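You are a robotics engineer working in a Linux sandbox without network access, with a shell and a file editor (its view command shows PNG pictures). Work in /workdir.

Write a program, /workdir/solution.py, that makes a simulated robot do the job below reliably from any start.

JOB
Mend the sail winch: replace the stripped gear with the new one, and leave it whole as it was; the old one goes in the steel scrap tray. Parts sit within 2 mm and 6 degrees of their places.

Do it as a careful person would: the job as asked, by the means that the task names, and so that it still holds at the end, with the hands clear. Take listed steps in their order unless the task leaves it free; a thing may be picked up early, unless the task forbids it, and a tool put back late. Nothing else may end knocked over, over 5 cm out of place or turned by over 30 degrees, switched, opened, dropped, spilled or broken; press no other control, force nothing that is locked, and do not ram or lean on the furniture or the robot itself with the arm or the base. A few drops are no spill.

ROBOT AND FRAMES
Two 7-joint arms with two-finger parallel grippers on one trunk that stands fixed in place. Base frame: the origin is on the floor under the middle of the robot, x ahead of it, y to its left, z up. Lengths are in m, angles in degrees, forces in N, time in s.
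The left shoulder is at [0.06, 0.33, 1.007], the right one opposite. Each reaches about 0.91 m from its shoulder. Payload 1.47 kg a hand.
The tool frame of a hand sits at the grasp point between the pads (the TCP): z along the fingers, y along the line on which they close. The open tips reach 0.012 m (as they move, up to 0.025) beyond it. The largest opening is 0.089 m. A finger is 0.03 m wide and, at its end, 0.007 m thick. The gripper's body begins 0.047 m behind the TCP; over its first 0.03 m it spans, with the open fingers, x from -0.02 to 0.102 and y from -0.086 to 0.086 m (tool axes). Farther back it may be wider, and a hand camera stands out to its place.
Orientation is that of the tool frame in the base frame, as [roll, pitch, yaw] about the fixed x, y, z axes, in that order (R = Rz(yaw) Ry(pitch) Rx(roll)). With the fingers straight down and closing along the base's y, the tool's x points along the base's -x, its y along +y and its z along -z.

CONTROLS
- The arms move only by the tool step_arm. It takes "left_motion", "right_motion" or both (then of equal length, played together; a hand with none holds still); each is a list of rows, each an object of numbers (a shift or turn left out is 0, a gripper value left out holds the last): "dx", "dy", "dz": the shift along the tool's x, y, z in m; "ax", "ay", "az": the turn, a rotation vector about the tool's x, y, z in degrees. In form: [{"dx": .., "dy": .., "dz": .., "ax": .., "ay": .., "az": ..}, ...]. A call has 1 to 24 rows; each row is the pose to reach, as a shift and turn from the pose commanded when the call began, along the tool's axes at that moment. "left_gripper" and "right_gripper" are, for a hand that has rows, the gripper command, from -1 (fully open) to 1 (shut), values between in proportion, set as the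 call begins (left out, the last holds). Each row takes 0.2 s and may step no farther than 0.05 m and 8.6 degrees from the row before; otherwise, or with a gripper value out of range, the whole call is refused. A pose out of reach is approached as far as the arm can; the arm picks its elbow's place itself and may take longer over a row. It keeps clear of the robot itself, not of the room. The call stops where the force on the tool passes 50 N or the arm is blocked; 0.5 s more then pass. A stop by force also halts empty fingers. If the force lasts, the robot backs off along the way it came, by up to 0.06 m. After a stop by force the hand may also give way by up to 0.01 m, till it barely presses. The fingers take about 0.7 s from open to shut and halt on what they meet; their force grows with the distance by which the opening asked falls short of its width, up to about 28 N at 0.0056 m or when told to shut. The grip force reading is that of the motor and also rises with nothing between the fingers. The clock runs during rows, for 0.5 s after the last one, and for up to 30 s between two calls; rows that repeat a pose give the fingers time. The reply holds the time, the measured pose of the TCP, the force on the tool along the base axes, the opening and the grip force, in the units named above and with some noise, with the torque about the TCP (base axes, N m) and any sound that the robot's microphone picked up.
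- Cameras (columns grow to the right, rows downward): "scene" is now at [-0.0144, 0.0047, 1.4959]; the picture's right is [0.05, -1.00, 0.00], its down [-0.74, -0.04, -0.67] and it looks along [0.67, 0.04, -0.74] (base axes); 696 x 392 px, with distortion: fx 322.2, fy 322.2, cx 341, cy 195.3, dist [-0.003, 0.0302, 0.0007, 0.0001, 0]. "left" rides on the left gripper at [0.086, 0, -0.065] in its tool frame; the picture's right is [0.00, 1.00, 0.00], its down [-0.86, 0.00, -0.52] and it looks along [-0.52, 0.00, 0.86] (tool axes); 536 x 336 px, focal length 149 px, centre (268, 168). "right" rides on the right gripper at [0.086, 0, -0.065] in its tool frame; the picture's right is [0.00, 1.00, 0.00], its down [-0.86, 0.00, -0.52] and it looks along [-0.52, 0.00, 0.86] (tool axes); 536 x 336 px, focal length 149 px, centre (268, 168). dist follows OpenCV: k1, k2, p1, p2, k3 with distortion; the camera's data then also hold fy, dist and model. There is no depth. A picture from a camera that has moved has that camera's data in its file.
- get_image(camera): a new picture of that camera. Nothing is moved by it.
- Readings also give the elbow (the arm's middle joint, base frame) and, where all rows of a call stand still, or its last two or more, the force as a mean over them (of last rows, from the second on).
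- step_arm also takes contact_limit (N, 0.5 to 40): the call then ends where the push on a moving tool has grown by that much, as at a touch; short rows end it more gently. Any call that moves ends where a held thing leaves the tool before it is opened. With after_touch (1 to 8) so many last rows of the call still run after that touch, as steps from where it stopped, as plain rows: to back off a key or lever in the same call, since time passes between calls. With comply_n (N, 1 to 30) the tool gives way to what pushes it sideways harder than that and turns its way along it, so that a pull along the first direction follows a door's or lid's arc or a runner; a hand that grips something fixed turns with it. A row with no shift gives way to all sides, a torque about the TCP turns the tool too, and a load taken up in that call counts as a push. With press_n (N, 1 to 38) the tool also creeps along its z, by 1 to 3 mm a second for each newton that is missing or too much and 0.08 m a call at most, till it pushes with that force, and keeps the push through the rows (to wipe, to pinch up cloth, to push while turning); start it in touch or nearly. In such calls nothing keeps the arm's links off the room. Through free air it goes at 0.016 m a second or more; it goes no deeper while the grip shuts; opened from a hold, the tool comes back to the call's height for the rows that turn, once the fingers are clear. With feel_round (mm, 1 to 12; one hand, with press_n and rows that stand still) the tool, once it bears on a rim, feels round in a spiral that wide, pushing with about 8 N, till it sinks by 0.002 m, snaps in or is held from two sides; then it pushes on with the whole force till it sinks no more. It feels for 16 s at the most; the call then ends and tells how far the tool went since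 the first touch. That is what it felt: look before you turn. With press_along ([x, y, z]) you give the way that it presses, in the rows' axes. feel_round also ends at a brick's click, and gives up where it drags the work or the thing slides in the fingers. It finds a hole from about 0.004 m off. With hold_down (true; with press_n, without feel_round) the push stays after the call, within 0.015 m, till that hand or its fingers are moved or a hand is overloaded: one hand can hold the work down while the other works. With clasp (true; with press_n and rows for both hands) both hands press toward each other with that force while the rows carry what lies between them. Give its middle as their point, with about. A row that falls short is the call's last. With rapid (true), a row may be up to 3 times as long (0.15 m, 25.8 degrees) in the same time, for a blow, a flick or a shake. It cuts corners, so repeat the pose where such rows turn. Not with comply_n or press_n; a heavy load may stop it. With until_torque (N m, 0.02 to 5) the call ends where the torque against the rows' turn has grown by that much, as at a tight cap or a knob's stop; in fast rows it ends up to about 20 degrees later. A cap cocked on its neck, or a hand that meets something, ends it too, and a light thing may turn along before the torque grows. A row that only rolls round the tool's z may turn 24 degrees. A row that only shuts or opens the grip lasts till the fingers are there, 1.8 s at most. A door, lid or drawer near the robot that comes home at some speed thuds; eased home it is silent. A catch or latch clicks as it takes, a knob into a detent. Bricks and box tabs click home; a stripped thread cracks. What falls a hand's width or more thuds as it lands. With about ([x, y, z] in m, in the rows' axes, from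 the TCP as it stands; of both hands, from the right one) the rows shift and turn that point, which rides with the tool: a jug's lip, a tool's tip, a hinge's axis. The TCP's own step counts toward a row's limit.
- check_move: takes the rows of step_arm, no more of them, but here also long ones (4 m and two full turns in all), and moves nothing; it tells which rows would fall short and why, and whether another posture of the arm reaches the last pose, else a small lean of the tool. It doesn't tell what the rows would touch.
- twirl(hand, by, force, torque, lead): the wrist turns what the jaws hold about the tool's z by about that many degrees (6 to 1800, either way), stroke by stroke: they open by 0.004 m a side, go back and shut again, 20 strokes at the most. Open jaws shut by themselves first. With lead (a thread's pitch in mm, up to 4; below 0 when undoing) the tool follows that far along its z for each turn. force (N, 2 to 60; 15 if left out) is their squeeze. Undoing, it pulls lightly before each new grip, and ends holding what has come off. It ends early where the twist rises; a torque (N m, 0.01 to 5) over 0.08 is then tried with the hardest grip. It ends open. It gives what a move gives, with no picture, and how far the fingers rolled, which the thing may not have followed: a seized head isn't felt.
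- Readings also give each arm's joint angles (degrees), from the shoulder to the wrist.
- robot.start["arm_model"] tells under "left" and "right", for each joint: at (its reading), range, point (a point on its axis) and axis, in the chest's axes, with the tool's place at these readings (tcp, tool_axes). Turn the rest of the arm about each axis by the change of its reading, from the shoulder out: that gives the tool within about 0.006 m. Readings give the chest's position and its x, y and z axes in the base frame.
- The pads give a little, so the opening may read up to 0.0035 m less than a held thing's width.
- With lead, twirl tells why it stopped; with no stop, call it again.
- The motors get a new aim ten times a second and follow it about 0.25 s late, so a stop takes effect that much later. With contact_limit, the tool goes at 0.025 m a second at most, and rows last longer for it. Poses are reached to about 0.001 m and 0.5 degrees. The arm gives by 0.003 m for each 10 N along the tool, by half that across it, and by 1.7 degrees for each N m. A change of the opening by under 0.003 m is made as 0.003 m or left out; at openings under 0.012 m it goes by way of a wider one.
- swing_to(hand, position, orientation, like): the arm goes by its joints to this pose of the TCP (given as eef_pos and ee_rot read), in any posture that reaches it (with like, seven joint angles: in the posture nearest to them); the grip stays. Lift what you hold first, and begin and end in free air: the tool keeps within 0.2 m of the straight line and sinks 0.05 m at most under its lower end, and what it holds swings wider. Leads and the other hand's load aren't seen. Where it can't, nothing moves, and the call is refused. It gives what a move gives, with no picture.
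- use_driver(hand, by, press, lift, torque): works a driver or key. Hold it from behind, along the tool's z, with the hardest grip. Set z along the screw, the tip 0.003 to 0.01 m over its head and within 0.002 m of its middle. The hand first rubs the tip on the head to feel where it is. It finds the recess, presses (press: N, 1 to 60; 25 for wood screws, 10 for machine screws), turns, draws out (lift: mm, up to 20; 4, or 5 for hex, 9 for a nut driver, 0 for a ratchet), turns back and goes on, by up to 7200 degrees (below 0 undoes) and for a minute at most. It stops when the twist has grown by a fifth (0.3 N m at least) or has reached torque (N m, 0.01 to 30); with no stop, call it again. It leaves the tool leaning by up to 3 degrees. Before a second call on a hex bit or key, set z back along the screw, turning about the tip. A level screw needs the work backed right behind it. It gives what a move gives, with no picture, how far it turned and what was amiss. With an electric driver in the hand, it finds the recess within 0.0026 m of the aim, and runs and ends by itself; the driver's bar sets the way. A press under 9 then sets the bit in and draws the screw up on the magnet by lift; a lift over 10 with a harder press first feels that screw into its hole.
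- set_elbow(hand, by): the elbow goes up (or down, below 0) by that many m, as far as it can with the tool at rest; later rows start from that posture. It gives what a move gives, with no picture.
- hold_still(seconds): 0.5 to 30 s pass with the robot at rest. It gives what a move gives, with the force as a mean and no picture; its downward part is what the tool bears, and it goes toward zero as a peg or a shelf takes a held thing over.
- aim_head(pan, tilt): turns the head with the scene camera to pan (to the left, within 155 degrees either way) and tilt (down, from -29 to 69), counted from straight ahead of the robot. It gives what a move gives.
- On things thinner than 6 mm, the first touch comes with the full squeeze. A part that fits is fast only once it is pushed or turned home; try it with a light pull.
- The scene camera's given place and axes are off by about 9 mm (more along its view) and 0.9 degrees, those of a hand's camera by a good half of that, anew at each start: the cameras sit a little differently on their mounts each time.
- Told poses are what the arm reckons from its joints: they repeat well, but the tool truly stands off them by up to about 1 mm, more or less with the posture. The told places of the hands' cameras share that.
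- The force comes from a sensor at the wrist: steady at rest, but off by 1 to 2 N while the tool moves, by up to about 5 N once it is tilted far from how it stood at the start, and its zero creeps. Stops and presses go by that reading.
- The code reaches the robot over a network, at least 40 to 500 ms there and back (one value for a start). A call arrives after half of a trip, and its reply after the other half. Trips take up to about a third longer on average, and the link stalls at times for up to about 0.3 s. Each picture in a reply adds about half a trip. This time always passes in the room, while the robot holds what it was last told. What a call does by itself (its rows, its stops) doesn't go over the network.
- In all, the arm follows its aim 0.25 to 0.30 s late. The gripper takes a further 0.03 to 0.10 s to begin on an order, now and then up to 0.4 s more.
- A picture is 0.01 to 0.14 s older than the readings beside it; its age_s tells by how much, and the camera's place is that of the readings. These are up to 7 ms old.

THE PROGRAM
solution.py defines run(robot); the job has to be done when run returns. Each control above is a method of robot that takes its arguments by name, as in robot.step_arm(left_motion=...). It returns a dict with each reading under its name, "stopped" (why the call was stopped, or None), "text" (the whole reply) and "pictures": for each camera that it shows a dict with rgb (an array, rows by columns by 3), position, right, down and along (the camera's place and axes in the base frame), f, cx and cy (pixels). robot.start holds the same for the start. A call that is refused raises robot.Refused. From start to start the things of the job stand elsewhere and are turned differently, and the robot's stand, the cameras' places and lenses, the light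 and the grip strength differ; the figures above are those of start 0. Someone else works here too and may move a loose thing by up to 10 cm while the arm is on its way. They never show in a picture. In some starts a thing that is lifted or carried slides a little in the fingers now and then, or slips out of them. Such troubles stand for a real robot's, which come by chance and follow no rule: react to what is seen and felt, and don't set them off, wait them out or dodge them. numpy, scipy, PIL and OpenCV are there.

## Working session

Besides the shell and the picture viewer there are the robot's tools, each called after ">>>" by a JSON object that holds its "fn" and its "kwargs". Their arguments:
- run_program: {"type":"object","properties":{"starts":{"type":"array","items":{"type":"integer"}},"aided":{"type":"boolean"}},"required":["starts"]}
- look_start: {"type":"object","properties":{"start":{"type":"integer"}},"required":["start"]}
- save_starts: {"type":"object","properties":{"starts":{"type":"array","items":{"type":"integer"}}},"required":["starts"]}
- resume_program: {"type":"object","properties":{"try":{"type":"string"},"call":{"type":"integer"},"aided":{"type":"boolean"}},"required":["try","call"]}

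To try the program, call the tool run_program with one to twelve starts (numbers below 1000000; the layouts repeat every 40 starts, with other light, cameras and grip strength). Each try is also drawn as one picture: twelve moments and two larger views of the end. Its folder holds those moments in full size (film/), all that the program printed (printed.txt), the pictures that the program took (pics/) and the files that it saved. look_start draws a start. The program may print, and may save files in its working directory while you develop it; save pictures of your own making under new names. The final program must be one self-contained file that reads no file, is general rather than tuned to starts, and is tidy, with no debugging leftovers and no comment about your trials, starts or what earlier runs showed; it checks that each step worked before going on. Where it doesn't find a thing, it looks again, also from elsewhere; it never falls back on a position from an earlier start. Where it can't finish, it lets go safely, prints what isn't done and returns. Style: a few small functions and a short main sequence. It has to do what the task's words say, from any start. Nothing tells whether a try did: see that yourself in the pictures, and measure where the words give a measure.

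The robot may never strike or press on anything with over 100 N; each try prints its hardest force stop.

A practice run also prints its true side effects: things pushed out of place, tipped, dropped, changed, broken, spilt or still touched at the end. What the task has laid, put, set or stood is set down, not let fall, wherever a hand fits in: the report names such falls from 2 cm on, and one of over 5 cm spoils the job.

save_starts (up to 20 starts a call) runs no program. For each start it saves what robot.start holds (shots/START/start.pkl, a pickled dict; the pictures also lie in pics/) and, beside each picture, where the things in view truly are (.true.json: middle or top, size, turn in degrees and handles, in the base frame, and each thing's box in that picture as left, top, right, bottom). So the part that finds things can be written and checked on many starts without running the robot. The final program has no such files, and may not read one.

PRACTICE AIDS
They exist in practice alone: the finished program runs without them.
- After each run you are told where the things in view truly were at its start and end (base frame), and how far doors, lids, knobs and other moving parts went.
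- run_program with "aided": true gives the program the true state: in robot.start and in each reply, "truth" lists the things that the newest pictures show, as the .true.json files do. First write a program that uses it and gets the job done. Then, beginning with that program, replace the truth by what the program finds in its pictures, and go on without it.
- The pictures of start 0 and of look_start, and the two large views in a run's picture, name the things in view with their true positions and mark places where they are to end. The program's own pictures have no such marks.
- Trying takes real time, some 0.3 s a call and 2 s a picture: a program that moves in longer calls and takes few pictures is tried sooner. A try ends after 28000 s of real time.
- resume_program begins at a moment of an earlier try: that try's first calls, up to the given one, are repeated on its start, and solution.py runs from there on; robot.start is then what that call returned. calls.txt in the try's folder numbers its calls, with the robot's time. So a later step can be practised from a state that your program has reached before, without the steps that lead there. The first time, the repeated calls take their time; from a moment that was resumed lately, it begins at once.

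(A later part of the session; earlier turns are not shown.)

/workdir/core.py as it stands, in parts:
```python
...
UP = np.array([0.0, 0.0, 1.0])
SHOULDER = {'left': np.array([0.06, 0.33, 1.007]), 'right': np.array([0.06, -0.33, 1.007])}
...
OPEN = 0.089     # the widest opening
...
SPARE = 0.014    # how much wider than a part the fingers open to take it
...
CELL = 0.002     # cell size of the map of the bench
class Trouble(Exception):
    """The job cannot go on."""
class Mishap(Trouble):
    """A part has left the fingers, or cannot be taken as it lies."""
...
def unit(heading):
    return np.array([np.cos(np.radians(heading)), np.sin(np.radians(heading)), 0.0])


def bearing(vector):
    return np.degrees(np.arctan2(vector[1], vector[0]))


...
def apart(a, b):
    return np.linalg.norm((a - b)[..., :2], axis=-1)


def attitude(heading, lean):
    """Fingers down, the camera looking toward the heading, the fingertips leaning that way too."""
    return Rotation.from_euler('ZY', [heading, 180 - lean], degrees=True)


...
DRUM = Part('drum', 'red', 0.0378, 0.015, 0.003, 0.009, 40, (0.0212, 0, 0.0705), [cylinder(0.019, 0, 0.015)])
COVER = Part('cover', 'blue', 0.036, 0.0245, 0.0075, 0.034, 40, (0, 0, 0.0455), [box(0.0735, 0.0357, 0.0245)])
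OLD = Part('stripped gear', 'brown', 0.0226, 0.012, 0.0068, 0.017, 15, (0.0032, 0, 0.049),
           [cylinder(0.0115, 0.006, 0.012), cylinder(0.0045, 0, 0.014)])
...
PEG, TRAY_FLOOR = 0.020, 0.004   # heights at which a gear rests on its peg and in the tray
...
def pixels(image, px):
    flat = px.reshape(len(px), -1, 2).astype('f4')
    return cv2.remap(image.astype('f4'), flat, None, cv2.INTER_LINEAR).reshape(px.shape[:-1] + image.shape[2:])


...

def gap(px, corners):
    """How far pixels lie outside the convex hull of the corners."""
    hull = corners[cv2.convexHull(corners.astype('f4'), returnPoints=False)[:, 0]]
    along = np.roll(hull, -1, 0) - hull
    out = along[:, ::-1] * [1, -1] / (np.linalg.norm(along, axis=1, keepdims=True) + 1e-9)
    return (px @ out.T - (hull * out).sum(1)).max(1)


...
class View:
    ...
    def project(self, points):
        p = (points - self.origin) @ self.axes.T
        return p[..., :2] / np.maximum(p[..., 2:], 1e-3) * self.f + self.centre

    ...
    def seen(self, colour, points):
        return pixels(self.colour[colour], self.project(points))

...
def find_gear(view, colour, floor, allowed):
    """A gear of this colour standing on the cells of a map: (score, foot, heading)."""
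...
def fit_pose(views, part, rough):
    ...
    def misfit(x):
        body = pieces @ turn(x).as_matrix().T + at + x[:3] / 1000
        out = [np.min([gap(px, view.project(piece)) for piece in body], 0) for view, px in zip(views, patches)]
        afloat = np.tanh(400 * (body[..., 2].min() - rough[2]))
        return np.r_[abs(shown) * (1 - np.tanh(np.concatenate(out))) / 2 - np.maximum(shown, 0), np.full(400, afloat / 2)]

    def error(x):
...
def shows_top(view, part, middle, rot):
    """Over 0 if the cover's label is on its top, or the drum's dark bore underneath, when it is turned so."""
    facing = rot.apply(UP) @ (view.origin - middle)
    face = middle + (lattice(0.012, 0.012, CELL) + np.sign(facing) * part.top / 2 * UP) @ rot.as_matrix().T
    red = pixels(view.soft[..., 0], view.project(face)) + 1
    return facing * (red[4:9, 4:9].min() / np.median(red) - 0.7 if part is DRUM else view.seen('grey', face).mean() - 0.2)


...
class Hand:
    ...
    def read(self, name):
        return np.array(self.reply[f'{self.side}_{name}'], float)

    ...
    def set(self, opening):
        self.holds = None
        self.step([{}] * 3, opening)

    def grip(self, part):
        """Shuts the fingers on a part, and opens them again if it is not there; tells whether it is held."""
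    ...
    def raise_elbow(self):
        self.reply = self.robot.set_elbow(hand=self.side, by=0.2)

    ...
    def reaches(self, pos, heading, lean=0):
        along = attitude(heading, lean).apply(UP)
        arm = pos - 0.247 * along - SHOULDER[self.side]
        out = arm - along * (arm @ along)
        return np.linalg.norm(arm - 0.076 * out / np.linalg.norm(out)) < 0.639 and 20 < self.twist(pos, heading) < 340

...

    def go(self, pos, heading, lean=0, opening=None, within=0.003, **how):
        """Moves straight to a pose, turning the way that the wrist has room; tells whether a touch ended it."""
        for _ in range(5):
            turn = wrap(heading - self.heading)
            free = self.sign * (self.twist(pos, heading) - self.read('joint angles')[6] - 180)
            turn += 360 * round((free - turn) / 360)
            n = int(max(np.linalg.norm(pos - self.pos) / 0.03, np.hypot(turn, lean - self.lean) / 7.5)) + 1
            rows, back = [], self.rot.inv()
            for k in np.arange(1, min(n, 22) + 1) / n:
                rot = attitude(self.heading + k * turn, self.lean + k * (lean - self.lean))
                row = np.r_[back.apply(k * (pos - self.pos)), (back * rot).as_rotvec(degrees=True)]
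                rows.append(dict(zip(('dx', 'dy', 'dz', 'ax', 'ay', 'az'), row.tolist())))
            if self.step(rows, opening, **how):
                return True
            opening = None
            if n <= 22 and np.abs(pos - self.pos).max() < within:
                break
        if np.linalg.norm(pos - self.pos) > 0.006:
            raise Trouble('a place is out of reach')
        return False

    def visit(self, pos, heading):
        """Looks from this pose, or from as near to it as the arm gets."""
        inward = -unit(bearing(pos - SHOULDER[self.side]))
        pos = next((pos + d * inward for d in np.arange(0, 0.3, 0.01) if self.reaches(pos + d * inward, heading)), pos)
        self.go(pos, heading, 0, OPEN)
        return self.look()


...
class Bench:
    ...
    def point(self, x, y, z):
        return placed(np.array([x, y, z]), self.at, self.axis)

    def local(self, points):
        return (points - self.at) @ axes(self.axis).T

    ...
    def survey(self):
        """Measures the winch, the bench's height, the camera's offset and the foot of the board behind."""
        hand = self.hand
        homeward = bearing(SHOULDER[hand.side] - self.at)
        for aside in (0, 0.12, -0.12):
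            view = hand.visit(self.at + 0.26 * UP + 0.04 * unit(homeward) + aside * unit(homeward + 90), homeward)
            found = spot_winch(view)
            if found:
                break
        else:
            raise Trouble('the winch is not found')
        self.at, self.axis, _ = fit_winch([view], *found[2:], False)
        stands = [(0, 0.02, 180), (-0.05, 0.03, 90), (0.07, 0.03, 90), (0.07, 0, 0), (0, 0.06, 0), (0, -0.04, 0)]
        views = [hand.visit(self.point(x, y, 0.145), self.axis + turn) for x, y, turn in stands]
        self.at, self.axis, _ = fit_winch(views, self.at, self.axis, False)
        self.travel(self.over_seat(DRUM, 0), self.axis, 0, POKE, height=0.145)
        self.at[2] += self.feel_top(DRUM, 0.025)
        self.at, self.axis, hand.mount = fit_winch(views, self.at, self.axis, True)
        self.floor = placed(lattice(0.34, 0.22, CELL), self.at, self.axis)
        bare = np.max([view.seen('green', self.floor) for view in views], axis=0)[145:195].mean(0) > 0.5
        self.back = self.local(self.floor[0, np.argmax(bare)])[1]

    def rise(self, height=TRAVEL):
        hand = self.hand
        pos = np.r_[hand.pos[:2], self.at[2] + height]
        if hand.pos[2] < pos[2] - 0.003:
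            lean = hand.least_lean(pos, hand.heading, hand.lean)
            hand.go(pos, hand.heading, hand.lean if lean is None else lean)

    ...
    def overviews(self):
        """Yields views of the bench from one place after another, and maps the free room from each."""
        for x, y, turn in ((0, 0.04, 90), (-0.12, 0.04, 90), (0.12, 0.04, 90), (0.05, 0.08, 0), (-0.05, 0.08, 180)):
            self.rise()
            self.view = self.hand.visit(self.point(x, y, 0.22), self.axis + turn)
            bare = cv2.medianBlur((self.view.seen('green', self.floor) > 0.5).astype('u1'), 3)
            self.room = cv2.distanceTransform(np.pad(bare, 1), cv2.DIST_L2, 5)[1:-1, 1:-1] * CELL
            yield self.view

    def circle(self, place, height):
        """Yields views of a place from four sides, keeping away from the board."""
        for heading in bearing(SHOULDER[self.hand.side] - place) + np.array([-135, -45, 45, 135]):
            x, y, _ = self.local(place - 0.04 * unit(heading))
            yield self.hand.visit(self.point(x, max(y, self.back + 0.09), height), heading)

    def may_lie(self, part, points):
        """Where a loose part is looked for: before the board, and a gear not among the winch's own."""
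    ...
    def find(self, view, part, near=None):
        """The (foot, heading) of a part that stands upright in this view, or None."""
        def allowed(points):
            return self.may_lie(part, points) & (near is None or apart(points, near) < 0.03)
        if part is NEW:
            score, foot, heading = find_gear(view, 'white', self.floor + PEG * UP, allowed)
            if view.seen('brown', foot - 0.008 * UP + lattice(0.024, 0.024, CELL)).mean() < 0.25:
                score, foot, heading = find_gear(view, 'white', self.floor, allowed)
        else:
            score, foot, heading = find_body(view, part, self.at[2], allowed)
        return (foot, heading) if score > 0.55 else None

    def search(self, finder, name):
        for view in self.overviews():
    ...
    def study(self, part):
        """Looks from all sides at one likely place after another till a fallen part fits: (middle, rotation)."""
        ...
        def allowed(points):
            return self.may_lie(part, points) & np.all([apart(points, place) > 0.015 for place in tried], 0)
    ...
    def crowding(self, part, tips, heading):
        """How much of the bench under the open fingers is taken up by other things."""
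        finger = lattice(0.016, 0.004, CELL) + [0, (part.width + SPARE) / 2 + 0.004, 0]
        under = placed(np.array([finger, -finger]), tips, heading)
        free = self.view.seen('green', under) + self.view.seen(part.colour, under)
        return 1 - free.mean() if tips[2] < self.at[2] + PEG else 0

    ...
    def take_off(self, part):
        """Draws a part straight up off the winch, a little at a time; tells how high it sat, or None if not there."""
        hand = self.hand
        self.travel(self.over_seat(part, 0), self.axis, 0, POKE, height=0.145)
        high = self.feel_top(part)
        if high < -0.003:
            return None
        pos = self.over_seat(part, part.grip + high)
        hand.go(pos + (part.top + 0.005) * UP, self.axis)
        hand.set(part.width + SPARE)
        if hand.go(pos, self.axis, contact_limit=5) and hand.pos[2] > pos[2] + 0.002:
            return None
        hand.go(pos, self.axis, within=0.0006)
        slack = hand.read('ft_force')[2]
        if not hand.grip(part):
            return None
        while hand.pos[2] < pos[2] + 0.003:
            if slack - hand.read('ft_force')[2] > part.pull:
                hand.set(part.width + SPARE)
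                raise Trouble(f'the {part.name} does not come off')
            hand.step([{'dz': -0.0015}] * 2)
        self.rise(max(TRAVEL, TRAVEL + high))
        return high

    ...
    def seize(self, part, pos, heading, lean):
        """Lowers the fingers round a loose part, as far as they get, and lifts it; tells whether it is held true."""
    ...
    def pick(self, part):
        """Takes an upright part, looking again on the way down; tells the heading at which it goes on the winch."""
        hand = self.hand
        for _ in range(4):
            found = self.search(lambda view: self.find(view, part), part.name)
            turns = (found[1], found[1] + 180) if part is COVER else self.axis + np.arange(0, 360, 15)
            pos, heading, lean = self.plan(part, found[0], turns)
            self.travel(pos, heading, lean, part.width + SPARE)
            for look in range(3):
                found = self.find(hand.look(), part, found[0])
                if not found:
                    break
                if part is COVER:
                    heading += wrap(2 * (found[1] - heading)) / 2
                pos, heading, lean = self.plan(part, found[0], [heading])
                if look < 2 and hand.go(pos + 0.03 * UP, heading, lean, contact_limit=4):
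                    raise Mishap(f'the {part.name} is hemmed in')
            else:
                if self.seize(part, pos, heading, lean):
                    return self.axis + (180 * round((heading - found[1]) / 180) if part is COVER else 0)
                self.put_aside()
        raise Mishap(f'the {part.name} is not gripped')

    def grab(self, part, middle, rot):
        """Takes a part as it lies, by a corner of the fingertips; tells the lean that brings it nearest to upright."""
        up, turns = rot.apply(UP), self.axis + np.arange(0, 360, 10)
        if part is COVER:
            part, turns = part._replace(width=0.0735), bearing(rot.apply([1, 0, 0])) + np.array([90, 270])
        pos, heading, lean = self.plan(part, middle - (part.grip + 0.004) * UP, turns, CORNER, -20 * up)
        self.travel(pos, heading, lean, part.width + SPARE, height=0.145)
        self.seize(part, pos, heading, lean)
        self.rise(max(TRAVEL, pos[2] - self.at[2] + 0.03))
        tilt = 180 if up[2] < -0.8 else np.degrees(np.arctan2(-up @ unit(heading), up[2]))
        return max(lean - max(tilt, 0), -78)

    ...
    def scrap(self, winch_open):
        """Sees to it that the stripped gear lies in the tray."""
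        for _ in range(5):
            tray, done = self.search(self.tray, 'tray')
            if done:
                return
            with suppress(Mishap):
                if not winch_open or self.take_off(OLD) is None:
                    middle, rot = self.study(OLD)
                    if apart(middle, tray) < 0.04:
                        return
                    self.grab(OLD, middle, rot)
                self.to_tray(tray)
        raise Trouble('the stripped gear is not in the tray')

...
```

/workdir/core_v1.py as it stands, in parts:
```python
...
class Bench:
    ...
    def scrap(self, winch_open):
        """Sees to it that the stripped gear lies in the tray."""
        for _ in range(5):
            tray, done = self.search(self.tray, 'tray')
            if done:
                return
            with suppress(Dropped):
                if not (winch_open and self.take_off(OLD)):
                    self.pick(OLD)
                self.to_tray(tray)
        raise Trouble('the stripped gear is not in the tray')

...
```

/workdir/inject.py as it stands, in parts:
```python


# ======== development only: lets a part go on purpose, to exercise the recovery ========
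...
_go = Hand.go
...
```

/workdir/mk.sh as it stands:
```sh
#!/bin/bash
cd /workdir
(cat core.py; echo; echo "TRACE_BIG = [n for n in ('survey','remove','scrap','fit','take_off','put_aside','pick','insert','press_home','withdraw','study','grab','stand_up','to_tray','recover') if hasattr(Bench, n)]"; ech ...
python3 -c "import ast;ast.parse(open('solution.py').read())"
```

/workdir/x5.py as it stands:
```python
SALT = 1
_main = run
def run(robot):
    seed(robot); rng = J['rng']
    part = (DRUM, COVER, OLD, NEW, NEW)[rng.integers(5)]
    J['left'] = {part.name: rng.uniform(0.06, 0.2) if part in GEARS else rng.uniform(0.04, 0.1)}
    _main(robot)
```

```bash
cd /workdir && for s in 81 88; do echo "=== $s"; grep -A200 INJECT runs/022_start$s/log.txt | grep -vE 'look [0-9]|> (study|grab|remove)' | cut -c1-200 | tr -s ' ' | head -40; done; ls runs/022_start81 | tr '\n' ' '
```

```text
=== 81
 INJECT cover t=86 p=[ 12.7 12. 125.5] h=0.5 l=0.3 w=0.0361 F=[0.3 0.3 0.1] e=[-0.18 1.13]
 ! put_aside Mishap('a part slipped out of the fingers') t=88 p=[ 12.8 12. 125.3] h=0.5 l=0.3 w=0.0000 F=[0.2 0. 0. ] e=[-0.18 1.13]
 LANDED cover 9 ([35.0, 11.0, 55.0], 'tilt', 40, 'yaw', 5)
 > take_off (cover)
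 . {'contact_limit': 2} touch t=97 p=[ -0.6 0.2 111.5] h=0.2 l=0.1 w=0.0136 F=[0.4 0.1 0.2] e=[-0.18 1.12]
 < feel_top 0.0160 t=97 p=[ -0.6 0.2 111.5] h=0.2 l=0.1 w=0.0136 F=[0.4 0.1 0.2] e=[-0.18 1.12]
 . {'contact_limit': 5} touch t=101 p=[ 0.1 -0.2 103.3] h=0.2 l=-0.1 w=0.0495 F=[ 0. -0.4 0.5] e=[-0.18 1.12]
 < take_off None t=101 p=[ 0.1 -0.2 103.3] h=0.2 l=-0.1 w=0.0495 F=[ 0. -0.4 0.5] e=[-0.18 1.12]
 > stand_up (cover, False)
 FIT cover at [37. 13. 0.] score 0.94 views to 14
 < study ([ 0.6963 -0.0438 0.795 ], rot) t=119 p=[ 52.6 50.6 145.8] h=-110.8 l=-0.3 w=0.0884 F=[ 0.3 0.1 -0.1] e=[-0.22 1.18]
 POSE [36. 9. 55.] tilt 36 ('true', [35.0, 11.0, 55.0], 40)
 < plan ([ 0.7053 -0.0429 0.8165], 185.7360, 0) 
 < grip True t=131 p=[28.4 -5.1 91.9] h=95.4 l=-0.7 w=0.0400 F=[ -3.8 -11.8 18.3] e=[-0.19 1.1 ]
 ! seize Mishap('a part slipped out of the fingers') t=134 p=[ 29.6 -0.8 107.6] h=94.9 l=0.1 w=0.0187 F=[ 2.8 -25.8 19.8] e=[-0.2 1.1]
 ! grab Mishap('a part slipped out of the fingers') t=134 p=[ 29.6 -0.8 107.6] h=94.9 l=0.1 w=0.0187 F=[ 2.8 -25.8 19.8] e=[-0.2 1.1]
 ! stand_up Mishap('a part slipped out of the fingers') t=134 p=[ 29.6 -0.8 107.6] h=94.9 l=0.1 w=0.0187 F=[ 2.8 -25.8 19.8] e=[-0.2 1.1]
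 . {} stopped in row 1 (right hand): the held thing left the tool; the commanded pose is now the measured one t=135 p=[ 52.3 7.4 113.2] h=96.2 l=0.7 w=0.0000 F=[0.4 0. 1.3] e=[-0.19 1.11]
 LANDED cover 15 ([55.0, 11.0, 46.0], 'tilt', 55, 'yaw', 27)
 > take_off (cover)
 < feel_top -0.0040 t=144 p=[-0.8 -0.9 92. ] h=-0.1 l=0.1 w=0.0136 F=[0.1 0.2 0.2] e=[-0.18 1.12]
 < take_off None t=144 p=[-0.8 -0.9 92. ] h=-0.1 l=0.1 w=0.0136 F=[0.1 0.2 0.2] e=[-0.18 1.12]
 > stand_up (cover, False)
 FIT cover at [48. 8. 0.] score 0.92 views to 20
 < study ([ 0.6957 -0.0247 0.7864], rot) t=162 p=[ 61.5 45. 144.5] h=-110.1 l=-0.2 w=0.0889 F=[-0.1 0.1 -0.3] e=[-0.22 1.16]
 POSE [55. 10. 47.] tilt 52 ('true', [55.0, 11.0, 46.0], 55)
 < plan ([ 0.7038 -0.0207 0.8079], 206.8155, 0) 
 . {'contact_limit': 4} touch t=171 p=[57.6 1.6 73.3] h=116.8 l=-0.4 w=0.0889 F=[0.1 0.3 0.8] e=[-0.19 1.09]
 < grip True t=180 p=[40.8 -6.3 94.5] h=116.2 l=-0.5 w=0.0367 F=[ 6.9 -18.4 8. ] e=[-0.2 1.09]
 . {} stops so far: 1 stopped in row 1 (right hand): the arm was blocked (hand on something outside); the commanded pose is now the measured o t=181 p=[40.4 -7. 95.4] h=116.2 l=-0.2 w=0.0356 F
 ! seize Trouble('the arm was stopped: stopped in row 1 (right hand): the arm was blocked (hand on something outside); the commanded pose is now the measured one') t=181 p=[40.4 -7. 95.4] h=116.
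 ! grab Trouble('the arm was stopped: stopped in row 1 (right hand): the arm was blocked (hand on something outside); the commanded pose is now the measured one') t=181 p=[40.4 -7. 95.4] h=116.2 l
 ! stand_up Trouble('the arm was stopped: stopped in row 1 (right hand): the arm was blocked (hand on something outside); the commanded pose is now the measured one') t=181 p=[40.4 -7. 95.4] h=116.2
! remove Trouble('the arm was stopped: stopped in row 1 (right hand): the arm was blocked (hand on something outside); the commanded pose is now the measured one') t=181 p=[40.4 -7. 95.4] h=116.2 l=-
> withdraw ()
 > put_aside ()
 < free_spot [ 0.6103 -0.1739 0.7399] 
 < plan ([ 0.6103 -0.1739 0.7729], -153.6028, 0) 
 . {} stops so far: 1 t=182 p=[39.8 -6.7 96. ] h=116.4 l=-1.5 w=0.0356 F=[ 17.1 4.6 -21.4] e=[-0.2 1.1]
 . {} stops so far: 2 stopped in row 1 (right hand): the arm was blocked (hand on something outside); the commanded pose is now the measured o t=183 p=[39.7 -7.7 96.7] h=116.7 l=-0.9 w=0.0343 F=[ 5
=== 88
 INJECT new gear t=179 p=[-83.4 -1.1 125.7] h=-0.0 l=0.0 w=0.0228 F=[-0.2 0. 0.2] e=[0.38 1.27]
 ! insert Mishap('a part slipped out of the fingers') t=182 p=[-83.2 -1.1 125.6] h=-0.0 l=0.0 w=0.0000 F=[-0.1 0. -0.1] e=[0.38 1.27]
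 LANDED new gear 17 ([-78.0, 6.0, 8.0], 'tilt', 41, 'yaw', -1)
 > take_off (new gear)
 < feel_top -0.0040 t=193 p=[ 3.2 0.3 82.8] h=0.2 l=0.0 w=0.0135 F=[ 0.2 -0.3 0.1] e=[0.37 1.28]
 < take_off None t=193 p=[ 3.2 0.3 82.8] h=0.2 l=0.0 w=0.0135 F=[ 0.2 -0.3 0.1] e=[0.37 1.28]
 > stand_up (new gear, False)
 FIT new gear at [-78. 8. 0.] score 0.75 views to 22
 < study ([0.5695 0.3473 0.7492], rot) t=216 p=[-37.4 8.8 105.4] h=-178.1 l=0.1 w=0.0888 F=[ 0.1 -0.4 0.2] e=[0.33 1.28]
 POSE [-77. 7. 9.] tilt 15 ('true', [-78.0, 6.0, 8.0], 41)
 < plan ([0.5732 0.3392 0.7707], 474.8073, 0) 
 . {'contact_limit': 4} touch t=233 p=[-85.5 9.6 33.3] h=-20.1 l=-0.0 w=0.0372 F=[-0.1 -0.2 0.8] e=[0.36 1.25]
 < grip False t=241 p=[-87.6 6.5 42.3] h=-20.1 l=0.1 w=0.0369 F=[ 0. -0.2 0.3] e=[0.35 1.25]
 ! seize Mishap('the new gear is not gripped') t=241 p=[-87.6 6.5 42.3] h=-20.1 l=0.1 w=0.0369 F=[ 0. -0.2 0.3] e=[0.35 1.25]
 ! grab Mishap('the new gear is not gripped') t=241 p=[-87.6 6.5 42.3] h=-20.1 l=0.1 w=0.0369 F=[ 0. -0.2 0.3] e=[0.35 1.25]
 ! stand_up Mishap('the new gear is not gripped') t=241 p=[-87.6 6.5 42.3] h=-20.1 l=0.1 w=0.0369 F=[ 0. -0.2 0.3] e=[0.35 1.25]
 > take_off (new gear)
 < feel_top -0.0040 t=255 p=[ 3.3 -0.1 82.4] h=-0.0 l=-0.0 w=0.0135 F=[ 0.1 -0.3 0.4] e=[0.35 1.28]
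 < take_off None t=255 p=[ 3.3 -0.1 82.4] h=-0.0 l=-0.0 w=0.0135 F=[ 0.1 -0.3 0.4] e=[0.35 1.28]
 > stand_up (new gear, False)
 FIT new gear at [-78. 2. 0.] score 0.70 views to 28
 < study ([0.5727 0.3516 0.749 ], rot) t=279 p=[-38.6 3.9 105.4] h=-177.3 l=0.1 w=0.0885 F=[0.3 0.1 0.4] e=[0.31 1.28]
 POSE [-76. 1. 9.] tilt 7 ('true', [-79.0, 1.0, 11.0], 90)
 < stand_up None t=279 p=[-38.6 3.9 105.4] h=-177.3 l=0.1 w=0.0885 F=[0.3 0.1 0.4] e=[0.31 1.28]
 < remove None t=279 p=[-38.6 3.9 105.4] h=-177.3 l=0.1 w=0.0885 F=[0.3 0.1 0.4] e=[0.31 1.28]
 > pick (new gear)
 < find ([0.6303 0.264 0.7401], 0) 
 err [-100. 21.4 5.1] -114.0 tilt 90
 < plan ([0.6303 0.264 0.7724], 449.8073, 0) 
 < find None 
 < find None 
 < find ([0.4502 0.4335 0.7601], 0) 
 err [147.2 29.7 25.1] -114.0 tilt 90
 < plan ([0.4502 0.4335 0.7924], 164.8073, 0) 
 < find None 
 < find ([0.4817 0.5102 0.7401], 0) 
 err [179.4 -46.7 5.1] -114.0 tilt 90
 < plan ([0.4817 0.5102 0.7724], 419.8073, 0) 
 < find None 
 < find ([0.4819 0.51 0.7401], 0) 
00.pkl 01.pkl 02.pkl 03.pkl 04.pkl 05.pkl 06.pkl 07.pkl 08.pkl 09.pkl 10.pkl 11.pkl 12.pkl 13.pkl 14.pkl 15.pkl 16.pkl 17.pkl 18.pkl 19.pkl 20.pkl calls.txt film film.png log.txt pics printed.txt solution.py 
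```

```bash
cd /workdir && grep -A200 INJECT runs/022_start88/log.txt | grep -vE '> (study|grab|remove)' | cut -c1-150 | tr -s ' ' | sed -n 44,100p; cat v.py; ls runs/022_start88/pics | sed -n 28,42p | tr '\n' ' '
```

```text
 < find None 
 look 31
 < find None 
 look 32
 < find ([0.4502 0.4335 0.7601], 0) 
 err [147.2 29.7 25.1] -114.0 tilt 90
 < plan ([0.4502 0.4335 0.7924], 164.8073, 0) 
 look 33
 < find None 
 look 34
 < find ([0.4817 0.5102 0.7401], 0) 
 err [179.4 -46.7 5.1] -114.0 tilt 90
 < plan ([0.4817 0.5102 0.7724], 419.8073, 0) 
 look 35
 < find None 
 look 36
 < find ([0.4819 0.51 0.7401], 0) 
 err [179.1 -46.7 5.1] -114.0 tilt 90
 < plan ([0.4819 0.51 0.7724], 419.8073, 0) 
 look 37
 < find None 
 ! pick Mishap('the new gear is not gripped') t=324 p=[ 99.5 -45.6 124.2] h=-75.0 l=0.1 w=0.0369 F=[ 0.3 -0.1 0. ] e=[0.34 1.29]
 look 38
 > take_off (new gear)
 < feel_top -0.0040 t=338 p=[ 2.8 -0.4 82.4] h=-0.0 l=-0.1 w=0.0144 F=[ 0. -0.1 0.2] e=[0.32 1.28]
 < take_off None t=338 p=[ 2.8 -0.4 82.4] h=-0.0 l=-0.1 w=0.0144 F=[ 0. -0.1 0.2] e=[0.32 1.28]
 > stand_up (new gear, True)
 look 39
 look 40
 look 41
 look 42
 look 43
 FIT new gear at [-78. 2. 0.] score 0.70 views to 43
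 look 44
 look 45
 look 46
 look 47
 look 48
 FIT new gear at [-184. 24. 0.] score 0.59 views to 48
 look 49
 look 50
 look 51
 look 52
 look 53
 FIT new gear at [-198. 14. 0.] score 0.57 views to 53
 look 54
 look 55
 look 56
 look 57
 look 58
 FIT new gear at [100. -46. 0.] score 0.49 views to 58
 look 59
 look 60
 look 61
 look 62
 look 63
 FIT new gear at [78. 28. 0.] score 0.49 views to 63
import pickle,cv2,numpy as np,sys
# usage: v.py out scale cols crop files...
out,sc,cols,crop=sys.argv[1],float(sys.argv[2]),int(sys.argv[3]),sys.argv[4]
ims=[]
for f in sys.argv[5:]:
    im=pickle.load(open(f,'rb'))['rgb'][:,:,::-1] if f.endswith('pkl') else cv2.imread(f)
    if crop!='-':
        x0,y0,x1,y1=map(int,crop.split(','));im=im[y0:y1,x0:x1]
    im=cv2.resize(im,None,fx=sc,fy=sc,interpolation=cv2.INTER_CUBIC if sc>1 else cv2.INTER_AREA)
    cv2.putText(im,f.replace('runs/','').replace('.pkl',''),(4,14),0,.45,(0,255,255),1)
    ims.append(im)
H=max(i.shape[0] for i in ims);W=max(i.shape[1] for i in ims)
ims=[cv2.copyMakeBorder(i,0,H-i.shape[0],0,W-i.shape[1],0) for i in ims]
while len(ims)%cols: ims.append(ims[0]*0)
cv2.imwrite(out,np.vstack([np.hstack(ims[i:i+cols]) for i in range(0,len(ims),cols)]))
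102_left.png 105_left.json 105_left.png 113_left.json 113_left.png 116_left.json 116_left.png 118_left.json 118_left.png 120_left.json 120_left.png 123_left.json 123_left.png 136_left.json 136_left.png 
```

```bash
cd /workdir && d=runs/022_start88; python3 v.py m.png 1.6 3 130,30,410,230 $d/29.pkl $d/32.pkl $d/34.pkl $d/25.pkl $d/26.pkl $d/27.pkl $d/28.pkl $d/35.pkl $d/33.pkl
```

```text
(no output)
```

View /workdir/m.png

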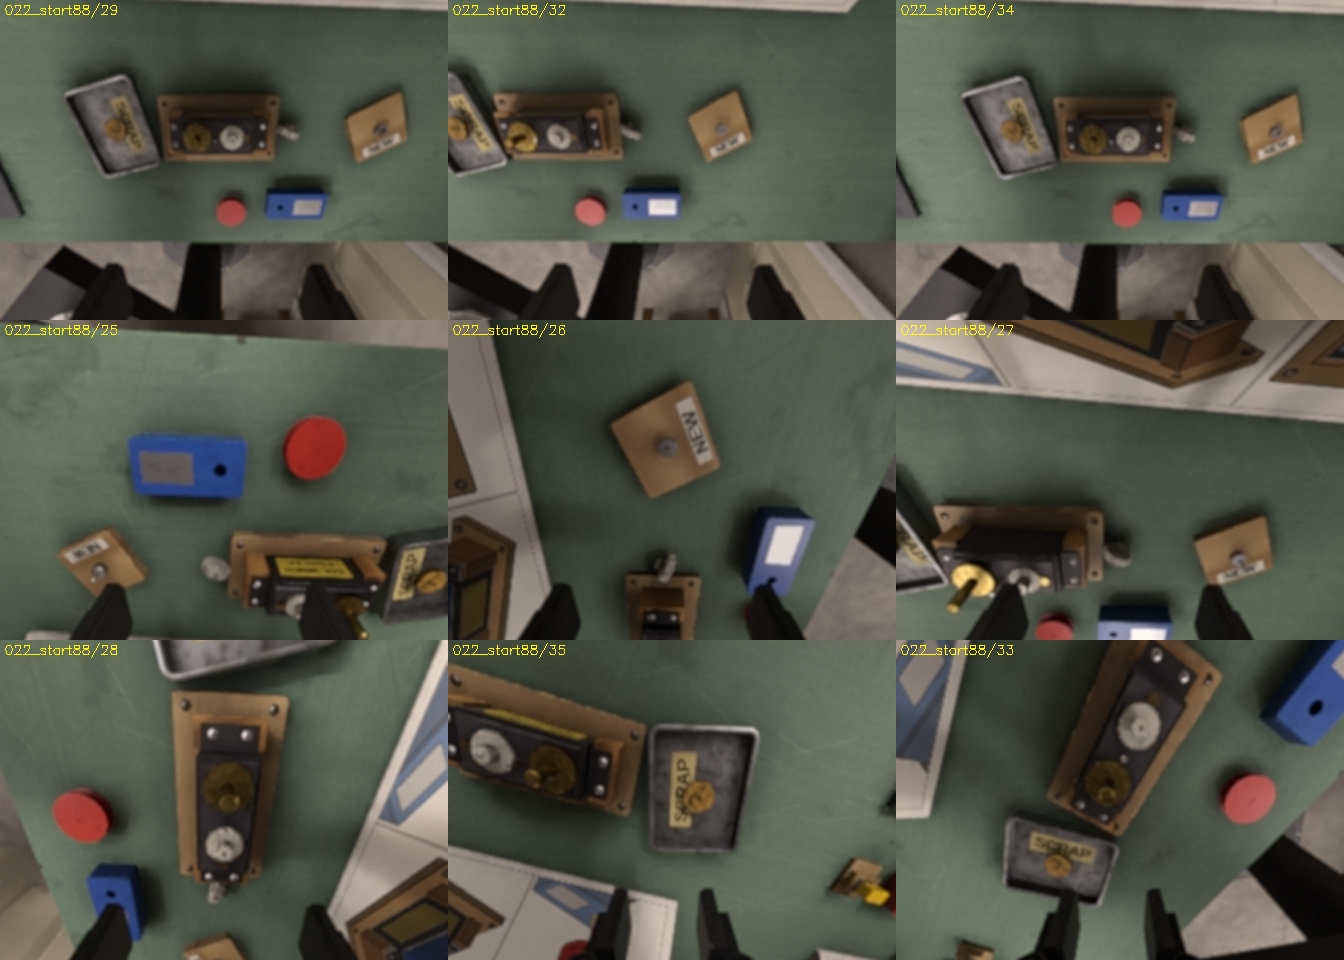

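```bash
cd /workdir && awk '{print}' runs/022_start88/calls.txt | grep -nE ' (22[5-9]|23[0-9]|24[0-2])\.[0-9]+ ' | cut -c1-260; head -3 runs/022_start88/calls.txt | cut -c1-200; diff <(sed -n 1,806p runs/022_start88/solution.py) core.py
```

```text
126:126 225.5 s step_arm
127:127 227.4 s step_arm
128:128 233.2 s step_arm
129:129 234.2 s step_arm
130:130 235.3 s step_arm
131:131 236.4 s step_arm
132:132 238.3 s step_arm
133:133 240.9 s step_arm
134:134 242.4 s step_arm
1 3.0 s step_arm
2 8.3 s step_arm
3 9.6 s step_arm
```

```bash
cd /workdir && grep -A300 INJECT runs/022_start62/log.txt | grep -E "< plan|contact_limit': 4|< grip|POSE|seize" | cut -c1-150 | tr -s ' ' | head -40
```

```text
 POSE [-120. -58. 7.] tilt 171 ('true', [-119.0, -58.0, 7.0], 180)
 < plan ([ 0.7084 -0.208 0.768 ], 419.9928, 0) 
 < grip True t=248 p=[-127.4 -53.4 28.3] h=-29.8 l=0.0 w=0.0229 F=[ 0.5 -0.3 0.1] e=[-0.2 1.13]
 < seize True t=250 p=[-127.3 -53.2 53.3] h=-29.9 l=-0.1 w=0.0229 F=[ 0.5 -0.2 0.3] e=[-0.21 1.14]
 POSE [90. 96. 12.] tilt 92 ('true', [91.0, 96.0, 11.0], 90)
 < plan ([0.5663 0.0153 0.7728], 219.9928, 0) 
 < grip False t=311 p=[95.4 89.2 33.3] h=130.1 l=-0.1 w=0.0366 F=[ 0.4 -0.4 0.1] e=[-0.18 1.19]
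 ! seize Mishap('the new gear is not gripped') t=311 p=[95.4 89.2 33.3] h=130.1 l=-0.1 w=0.0366 F=[ 0.4 -0.4 0.1] e=[-0.18 1.19]
 POSE [141. 49. 7.] tilt 176 ('true', [142.0, 49.0, 7.0], 180)
 < plan ([0.6128 0.0661 0.7678], 219.9928, 0) 
 . {'contact_limit': 4} touch t=358 p=[146.2 42.7 44.5] h=130.2 l=0.0 w=0.0366 F=[ 0.4 -0.3 0.5] e=[-0.16 1.13]
 < grip False t=365 p=[146.5 43.2 46.2] h=130.2 l=0.0 w=0.0366 F=[ 0.6 -0.4 0.2] e=[-0.16 1.14]
 ! seize Mishap('the new gear is not gripped') t=365 p=[146.5 43.2 46.2] h=130.2 l=0.0 w=0.0366 F=[ 0.6 -0.4 0.2] e=[-0.16 1.14]
 POSE [141. 49. 7.] tilt 176 ('true', [142.0, 49.0, 7.0], 180)
 < plan ([0.6148 0.0587 0.7679], 169.9928, 0) 
 < grip True t=417 p=[139.5 40.9 28.5] h=79.9 l=-0.4 w=0.0226 F=[ 0.8 -0.4 0.6] e=[-0.15 1.13]
 < seize True t=419 p=[139. 40.2 53.2] h=79.9 l=-0.0 w=0.0226 F=[ 0.5 -0.3 0.6] e=[-0.16 1.14]
 POSE [ 73. 120. 9.] tilt 27 ('true', [75.0, 120.0, 8.0], 40)
 < plan ([ 0.5311 -0.0153 0.7701], 419.9928, 0) 
 < grip True t=482 p=[ 65.1 123.9 30.7] h=-29.8 l=0.3 w=0.0226 F=[ 0.2 -0.4 0.3] e=[-0.16 1.21]
 < seize True t=483 p=[ 64.9 124.3 55.9] h=-29.7 l=-0.4 w=0.0226 F=[ 0.4 -0.1 0.2] e=[-0.17 1.22]
 POSE [140. 91. 9.] tilt 4 ('true', [141.0, 91.0, 7.0], 0)
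 < plan ([0.5656 0.0588 0.772 ], 89.9928, 0) 
 < plan ([0.565 0.0596 0.772 ], 89.9928, 0) 
 < plan ([0.5648 0.0598 0.772 ], 89.9928, 0) 
 < plan ([0.565 0.0598 0.772 ], 89.9928, 0) 
 < grip True t=548 p=[140.7 89.8 32.6] h=0.0 l=0.4 w=0.0229 F=[ 0.5 -0.1 0.4] e=[-0.16 1.17]
 < seize True t=549 p=[140.2 90.8 57.5] h=0.0 l=-0.1 w=0.0229 F=[0.6 0.1 0.6] e=[-0.16 1.18]
 < plan ([ 0.5589 -0.1741 0.7727], 87.5299, 0) 
 < plan ([ 0.5587 -0.1747 0.7727], 90.0630, 0) 
 < plan ([ 0.5592 -0.1744 0.7727], 89.8686, 0) 
 < plan ([ 0.559 -0.1742 0.7727], 89.9414, 0) 
 < grip True t=592 p=[-92.7 96.6 33.1] h=0.0 l=-0.1 w=0.0359 F=[ 0.2 -0.3 0.5] e=[-0.25 1.24]
 < seize True t=594 p=[-94.2 96.3 58.3] h=0.0 l=0.1 w=0.0359 F=[ 0.6 -0.1 0.6] e=[-0.26 1.25]
 POSE [-158. 100. 13.] tilt 177 ('true', [-157.0, 101.0, 12.0], 180)
 < plan ([ 0.5621 -0.2442 0.7745], 142.1157, 0) 
 < grip True t=649 p=[-163.2 93. 34.9] h=51.9 l=0.2 w=0.0747 F=[ 0.3 -0.2 0.3] e=[-0.3 1.25]
 < seize True t=650 p=[-163.3 93.9 59. ] h=52.4 l=-0.0 w=0.0747 F=[ 0.4 -0.2 0.3] e=[-0.3 1.26]
 POSE [ 89. 101. 19.] tilt 94 ('true', [90.0, 101.0, 18.0], 90)
 < plan ([0.5614 0.0137 0.7806], 215.1784, 0) 
```

```bash
cd /workdir && cp core.py core_v2.py && python3 - <<'E'
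s = open('core.py').read()
def rep(a, b):
    global s
    assert s.count(a) == 1, (s.count(a), a)
    s = s.replace(a, b)

rep('''        afloat = np.tanh(400 * (body[..., 2].min() - rough[2]))
        return np.r_[abs(shown) * (1 - np.tanh(np.concatenate(out))) / 2 - np.maximum(shown, 0), np.full(400, afloat / 2)]
''', '''        covered, afloat = (1 - np.tanh(np.concatenate(out))) / 2, np.tanh(400 * (body[..., 2].min() - rough[2]))
        return np.r_[abs(shown) * covered - np.maximum(shown, 0), np.full(400, afloat / 2)]
''')
rep('''    red = pixels(view.soft[..., 0], view.project(face)) + 1
    return facing * (red[4:9, 4:9].min() / np.median(red) - 0.7 if part is DRUM else view.seen('grey', face).mean() - 0.2)
''', '''    if part is COVER:
        return facing * (view.seen('grey', face).mean() - 0.2)
    red = pixels(view.soft[..., 0], view.project(face)) + 1
    return facing * (red[4:9, 4:9].min() / np.median(red) - 0.7)
''')
rep('''def gap(px, corners):''', '''def room_in(bare):
    """How far each cell of a map lies from anything but bare bench."""
    bare = cv2.medianBlur((bare > 0.5).astype('u1'), 3)
    return cv2.distanceTransform(np.pad(bare, 1), cv2.DIST_L2, 5)[1:-1, 1:-1] * CELL


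def gap(px, corners):''')
rep('''    def go(self, pos, heading, lean=0, opening=None, within=0.003, **how):''',
'''    def nearest(self, pos, heading, lean=0):
        """This place, drawn toward the shoulder if the arm would not reach it."""
        places = pos - np.arange(0, 0.3, 0.002)[:, None] * unit(bearing(pos - SHOULDER[self.side]))
        return next((place for place in places if self.reaches(place, heading, lean)), pos)

    def go(self, pos, heading, lean=0, opening=None, within=0.003, **how):''')
rep('''                rot = attitude(self.heading + k * turn, self.lean + k * (lean - self.lean))
                row = np.r_[back.apply(k * (pos - self.pos)), (back * rot).as_rotvec(degrees=True)]
''', '''                via, angles = here + k * (pos - here), (self.heading + k * turn, self.lean + k * (lean - self.lean))
                via = self.nearest(via, *angles) if abs(turn) > 20 else via
                row = np.r_[back.apply(via - here), (back * attitude(*angles)).as_rotvec(degrees=True)]
''')
rep("rows, back = [], self.rot.inv()", "rows, here, back = [], self.pos, self.rot.inv()")
rep('''        inward = -unit(bearing(pos - SHOULDER[self.side]))
        pos = next((pos + d * inward for d in np.arange(0, 0.3, 0.01) if self.reaches(pos + d * inward, heading)), pos)
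        self.go(pos, heading, 0, OPEN)
''', '''        self.go(self.nearest(pos, heading), heading, 0, OPEN)
''')
rep('''        bare = np.max([view.seen('green', self.floor) for view in views], axis=0)[145:195].mean(0) > 0.5
        self.back = self.local(self.floor[0, np.argmax(bare)])[1]
''', '''        bare = np.max([view.seen('green', self.floor) for view in views], axis=0)
        self.back = self.local(self.floor[0, np.argmax(bare[145:195].mean(0) > 0.5)])[1]
        self.first_room = room_in(bare)
''')
rep('''            bare = cv2.medianBlur((self.view.seen('green', self.floor) > 0.5).astype('u1'), 3)
            self.room = cv2.distanceTransform(np.pad(bare, 1), cv2.DIST_L2, 5)[1:-1, 1:-1] * CELL
''', '''            self.room = room_in(self.view.seen('green', self.floor))
''')
rep('''            yield self.hand.visit(self.point(x, max(y, self.back + 0.09), height), heading)
''', '''            yield self.hand.visit(self.point(x, max(y, self.back + 0.09), height), heading)
            self.hand.raise_elbow()
''')
rep('''                score, foot, heading = find_gear(view, 'white', self.floor, allowed)
        else:
''', '''                score, foot, heading = find_gear(view, 'white', self.floor, allowed)
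        elif part is OLD:
            score, foot, heading = find_gear(view, OLD.colour, self.floor - 0.004 * UP,
                                             lambda points: allowed(points) & (self.first_room > 0.006))
        else:
''')
rep("return 1 - free.mean() if tips[2] < self.at[2] + PEG else 0", "return 1 - free.mean() if tips[2] < self.at[2] + PEG and not self.hand.holds else 0")
rep('''        if not hand.grip(part):
            raise Mishap(f'the {part.name} is not gripped')
        hand.go(pos + 0.025 * UP, heading, lean)
''', '''        if not hand.grip(part) or hand.go(pos + 0.025 * UP, heading, lean, contact_limit=15):
            hand.set(part.width + SPARE)
            raise Mishap(f'the {part.name} is not lifted')
''')
rep("if self.seize(part, pos, heading, lean):\n", "if self.seize(part, pos, heading, lean) or part is OLD:\n")
rep('''        up, turns = rot.apply(UP), self.axis + np.arange(0, 360, 10)
        if part is COVER:
            part, turns = part._replace(width=0.0735), bearing(rot.apply([1, 0, 0])) + np.array([90, 270])
''', '''        (length, _, up), turns = rot.as_matrix().T, self.axis + np.arange(0, 360, 10)
        if part is COVER:
            turns = bearing(length) + np.array([0, 180])
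            if abs(length[2]) < 0.3:
                part, turns = part._replace(width=0.0735), turns + 90
''')
rep('''            self.rise()
            self.hand.raise_elbow()
        raise Trouble(f'the {part.name} does not stand')''', '''            self.rise()
            for rest in (0.6, 0.3, 0):
                self.hand.go(self.hand.pos, heading, rest * lean)
                self.hand.raise_elbow()
        raise Trouble(f'the {part.name} does not stand')''')
rep('''                    middle, rot = self.study(OLD)
                    if apart(middle, tray) < 0.04:
                        return
                    self.grab(OLD, middle, rot)
''', '''                    self.pick(OLD)
''')
open('core.py', 'w').write(s)
E
awk 'length > 120 {print FILENAME": "FNR}' core.py; wc -l core.py; python3 -m pyflakes core.py 2>&1 | head
```

```text
823 core.py
python3.13: No module named pyflakes
```

```bash
cd /workdir && python3 - <<'E'
s = open('core.py').read()
a='''        if not hand.grip(part) or hand.go(pos + 0.025 * UP, heading, lean, contact_limit=15):
            hand.set(part.width + SPARE)
            raise Mishap(f'the {part.name} is not lifted')
'''
b='''        if not hand.grip(part):
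            raise Mishap(f'the {part.name} is not gripped')
        if hand.go(pos + 0.025 * UP, heading, lean, contact_limit=15):
            hand.set(part.width + SPARE)
            raise Mishap(f'the {part.name} is caught')
'''
assert a in s
open('core.py','w').write(s.replace(a,b))
E
./mk.sh && cat inject.py x5.py >> solution.py && python3 -c "import solution"
```

```text
(no output)
```

>>> {"fn": "run_program", "kwargs": {"starts": [80,83,70,81,88], "aided": true}}

```text
start 80: the program ran to its end; ended at 315 s after 185 calls; force stops 0; side effects: sw gear old was dropped, not set down; picture: runs/023_start80/film.png
truly, at the start (base frame, m): new gear middle [0.68, -0.199, 0.767], turned -56.0 degrees; gear cover middle [0.655, -0.03, 0.798], turned -90.0 degrees; winch drum middle [0.655, -0.009, 0.818], turned -90.0 degrees; steel scrap tray top [0.675, 0.13, 0.744], turned -90.0 degrees; battery hatch middle [0.582, 0.309, 0.751], turned -90.0 degrees
truly, at the end (base frame, m): new gear middle [0.655, -0.027, 0.796], turned -56.0 degrees; gear cover middle [0.655, -0.03, 0.798], turned -90.0 degrees; winch drum middle [0.655, -0.009, 0.818], turned 0.0 degrees; stripped gear middle [0.663, 0.121, 0.751], turned 126.0 degrees; steel scrap tray top [0.675, 0.13, 0.744], turned -90.0 degrees; steel scrap tray middle [0.675, 0.13, 0.75], turned -90.0 degrees; peg block middle [0.68, -0.199, 0.755], turned -56.0 degrees; leaflet middle [0.868, -0.011, 0.873], turned -96.0 degrees; crystal holder middle [0.695, 0.267, 0.761], turned -90.0 degrees; crystal block middle [0.695, 0.267, 0.748], turned -90.0 degrees; battery hatch middle [0.582, 0.309, 0.751], turned -90.0 degrees; radio module middle [0.69, 0.335, 0.754], turned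 -90.0 degrees

start 83: the program ran to its end; ended at 387 s after 236 calls; force stops 0; side effects: none; picture: runs/023_start83/film.png
truly, at the start (base frame, m): new gear middle [0.623, -0.24, 0.767], turned -115.0 degrees; gear cover middle [0.655, -0.08, 0.798], turned -90.0 degrees; winch drum middle [0.655, -0.059, 0.818], turned -90.0 degrees; steel scrap tray top [0.675, 0.08, 0.744], turned -90.0 degrees; peg block middle [0.623, -0.24, 0.755], turned -115.0 degrees; battery hatch middle [0.582, 0.259, 0.751], turned -90.0 degrees; steel scrap tray middle [0.675, 0.08, 0.75], turned -90.0 degrees; crystal holder middle [0.695, 0.217, 0.761], turned -90.0 degrees; crystal block middle [0.695, 0.217, 0.748], turned -90.0 degrees; radio module middle [0.69, 0.285, 0.754], turned -90.0 degrees
truly, at the end (base frame, m): new gear middle [0.717, -0.229, 0.747], turned -90.0 degrees; gear cover middle [0.553, -0.171, 0.752], turned -90.0 degrees; winch drum middle [0.548, -0.086, 0.747], turned -90.0 degrees; stripped gear middle [0.674, 0.08, 0.751], turned 31.0 degrees; steel scrap tray top [0.675, 0.08, 0.744], turned -90.0 degrees; peg block middle [0.623, -0.239, 0.755], turned -115.0 degrees; leaflet middle [0.857, -0.093, 0.873], turned -90.0 degrees; steel scrap tray middle [0.675, 0.08, 0.75], turned -90.0 degrees; battery hatch middle [0.582, 0.259, 0.751], turned -90.0 degrees
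Stopped: the new gear cannot be held. Not done: fit the new gear, refit the cover, refit the drum, check the tray.

start 70: the program ran to its end; ended at 290 s after 198 calls; force stops 0; side effects: none; picture: runs/023_start70/film.png
truly, at the start (base frame, m): new gear middle [0.571, -0.102, 0.767], turned -92.0 degrees; gear cover middle [0.655, -0.08, 0.798], turned -90.0 degrees; winch drum middle [0.655, -0.059, 0.818], turned -90.0 degrees; steel scrap tray top [0.675, 0.08, 0.744], turned -90.0 degrees; peg block middle [0.571, -0.102, 0.755], turned -92.0 degrees; battery hatch middle [0.582, 0.259, 0.751], turned -90.0 degrees
truly, at the end (base frame, m): new gear middle [0.655, -0.077, 0.796], turned -138.0 degrees; gear cover middle [0.655, -0.08, 0.798], turned -90.0 degrees; winch drum middle [0.655, -0.059, 0.818], turned -120.0 degrees; stripped gear middle [0.672, 0.08, 0.751], turned 15.0 degrees; steel scrap tray top [0.675, 0.08, 0.744], turned -90.0 degrees; peg block middle [0.571, -0.102, 0.755], turned -92.0 degrees; steel scrap tray middle [0.675, 0.08, 0.75], turned -90.0 degrees; leaflet middle [0.874, -0.153, 0.873], turned -83.0 degrees; crystal holder middle [0.695, 0.217, 0.761], turned -90.0 degrees; crystal block middle [0.695, 0.217, 0.748], turned -90.0 degrees; battery hatch middle [0.582, 0.259, 0.751], turned -90.0 degrees; radio module middle [0.69, 0.285, 0.754], turned -90.0 degrees

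start 81: the program ran to its end; ended at 357 s after 237 calls; force stops 0; side effects: none; picture: runs/023_start81/film.png
truly, at the start (base frame, m): new gear middle [0.667, -0.246, 0.767], turned -59.0 degrees; gear cover middle [0.705, -0.08, 0.798], turned -90.0 degrees; winch drum middle [0.705, -0.059, 0.818], turned -90.0 degrees; steel scrap tray top [0.725, 0.08, 0.744], turned -90.0 degrees; battery hatch middle [0.632, 0.259, 0.751], turned -90.0 degrees; peg block middle [0.667, -0.246, 0.755], turned -59.0 degrees; crystal holder middle [0.745, 0.217, 0.761], turned -90.0 degrees; steel scrap tray middle [0.725, 0.08, 0.75], turned -90.0 degrees; crystal block middle [0.745, 0.217, 0.748], turned -90.0 degrees
truly, at the end (base frame, m): new gear middle [0.705, -0.077, 0.796], turned -60.0 degrees; gear cover middle [0.705, -0.08, 0.798], turned -90.0 degrees; winch drum middle [0.705, -0.059, 0.818], turned 0.0 degrees; stripped gear middle [0.727, 0.081, 0.751], turned 13.0 degrees; steel scrap tray top [0.725, 0.08, 0.744], turned -90.0 degrees; leaflet middle [0.893, -0.146, 0.873], turned -93.0 degrees; peg block middle [0.668, -0.246, 0.755], turned -59.0 degrees; steel scrap tray middle [0.725, 0.08, 0.75], turned -90.0 degrees; crystal holder middle [0.745, 0.217, 0.761], turned -90.0 degrees; crystal block middle [0.745, 0.217, 0.748], turned -90.0 degrees; battery hatch middle [0.632, 0.259, 0.751], turned -90.0 degrees; radio module middle [0.74, 0.285, 0.754], turned -90.0 degrees

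start 88: the program ran to its end; ended at 515 s after 284 calls; force stops 0; side effects: none; picture: runs/023_start88/film.png
truly, at the start (base frame, m): new gear middle [0.648, 0.279, 0.767], turned -17.0 degrees; gear cover middle [0.52, 0.406, 0.798], turned -45.0 degrees; winch drum middle [0.505, 0.421, 0.818], turned -45.0 degrees; steel scrap tray top [0.439, 0.489, 0.744], turned -121.0 degrees; steel scrap tray middle [0.439, 0.489, 0.75], turned -121.0 degrees; crystal holder middle [0.338, 0.645, 0.761], turned -45.0 degrees; crystal block middle [0.338, 0.645, 0.748], turned -45.0 degrees; battery hatch middle [0.229, 0.595, 0.751], turned -45.0 degrees; radio module middle [0.287, 0.689, 0.754], turned -45.0 degrees; leaflet middle [0.722, 0.496, 0.873], turned -47.0 degrees; peg block middle [0.648, 0.279, 0.755], turned -17.0 degrees
truly, at the end (base frame, m): gear cover middle [0.52, 0.406, 0.798], turned -45.0 degrees; winch drum middle [0.505, 0.421, 0.818], turned 32.0 degrees; stripped gear middle [0.44, 0.491, 0.751], turned 105.0 degrees; steel scrap tray top [0.439, 0.489, 0.744], turned -121.0 degrees; door middle [0.369, -0.44, 0.999], turned to 0.0 degrees (shut 0.0, open 100.0); steel scrap tray middle [0.439, 0.489, 0.75], turned -121.0 degrees; peg block middle [0.648, 0.279, 0.755], turned -17.0 degrees; leaflet middle [0.722, 0.496, 0.873], turned -47.0 degrees; crystal holder middle [0.338, 0.645, 0.761], turned -45.0 degrees; crystal block middle [0.338, 0.645, 0.748], turned -45.0 degrees; battery hatch middle [0.229, 0.595, 0.751], turned -45.0 degrees; radio module middle [0.287, 0.689, 0.754], turned -45.0 degrees
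truly, parts that move: door turns from 0 (shut) to 100 (open) degrees: 0 at the start, 0 to 0 on the way, 0 at the end
```

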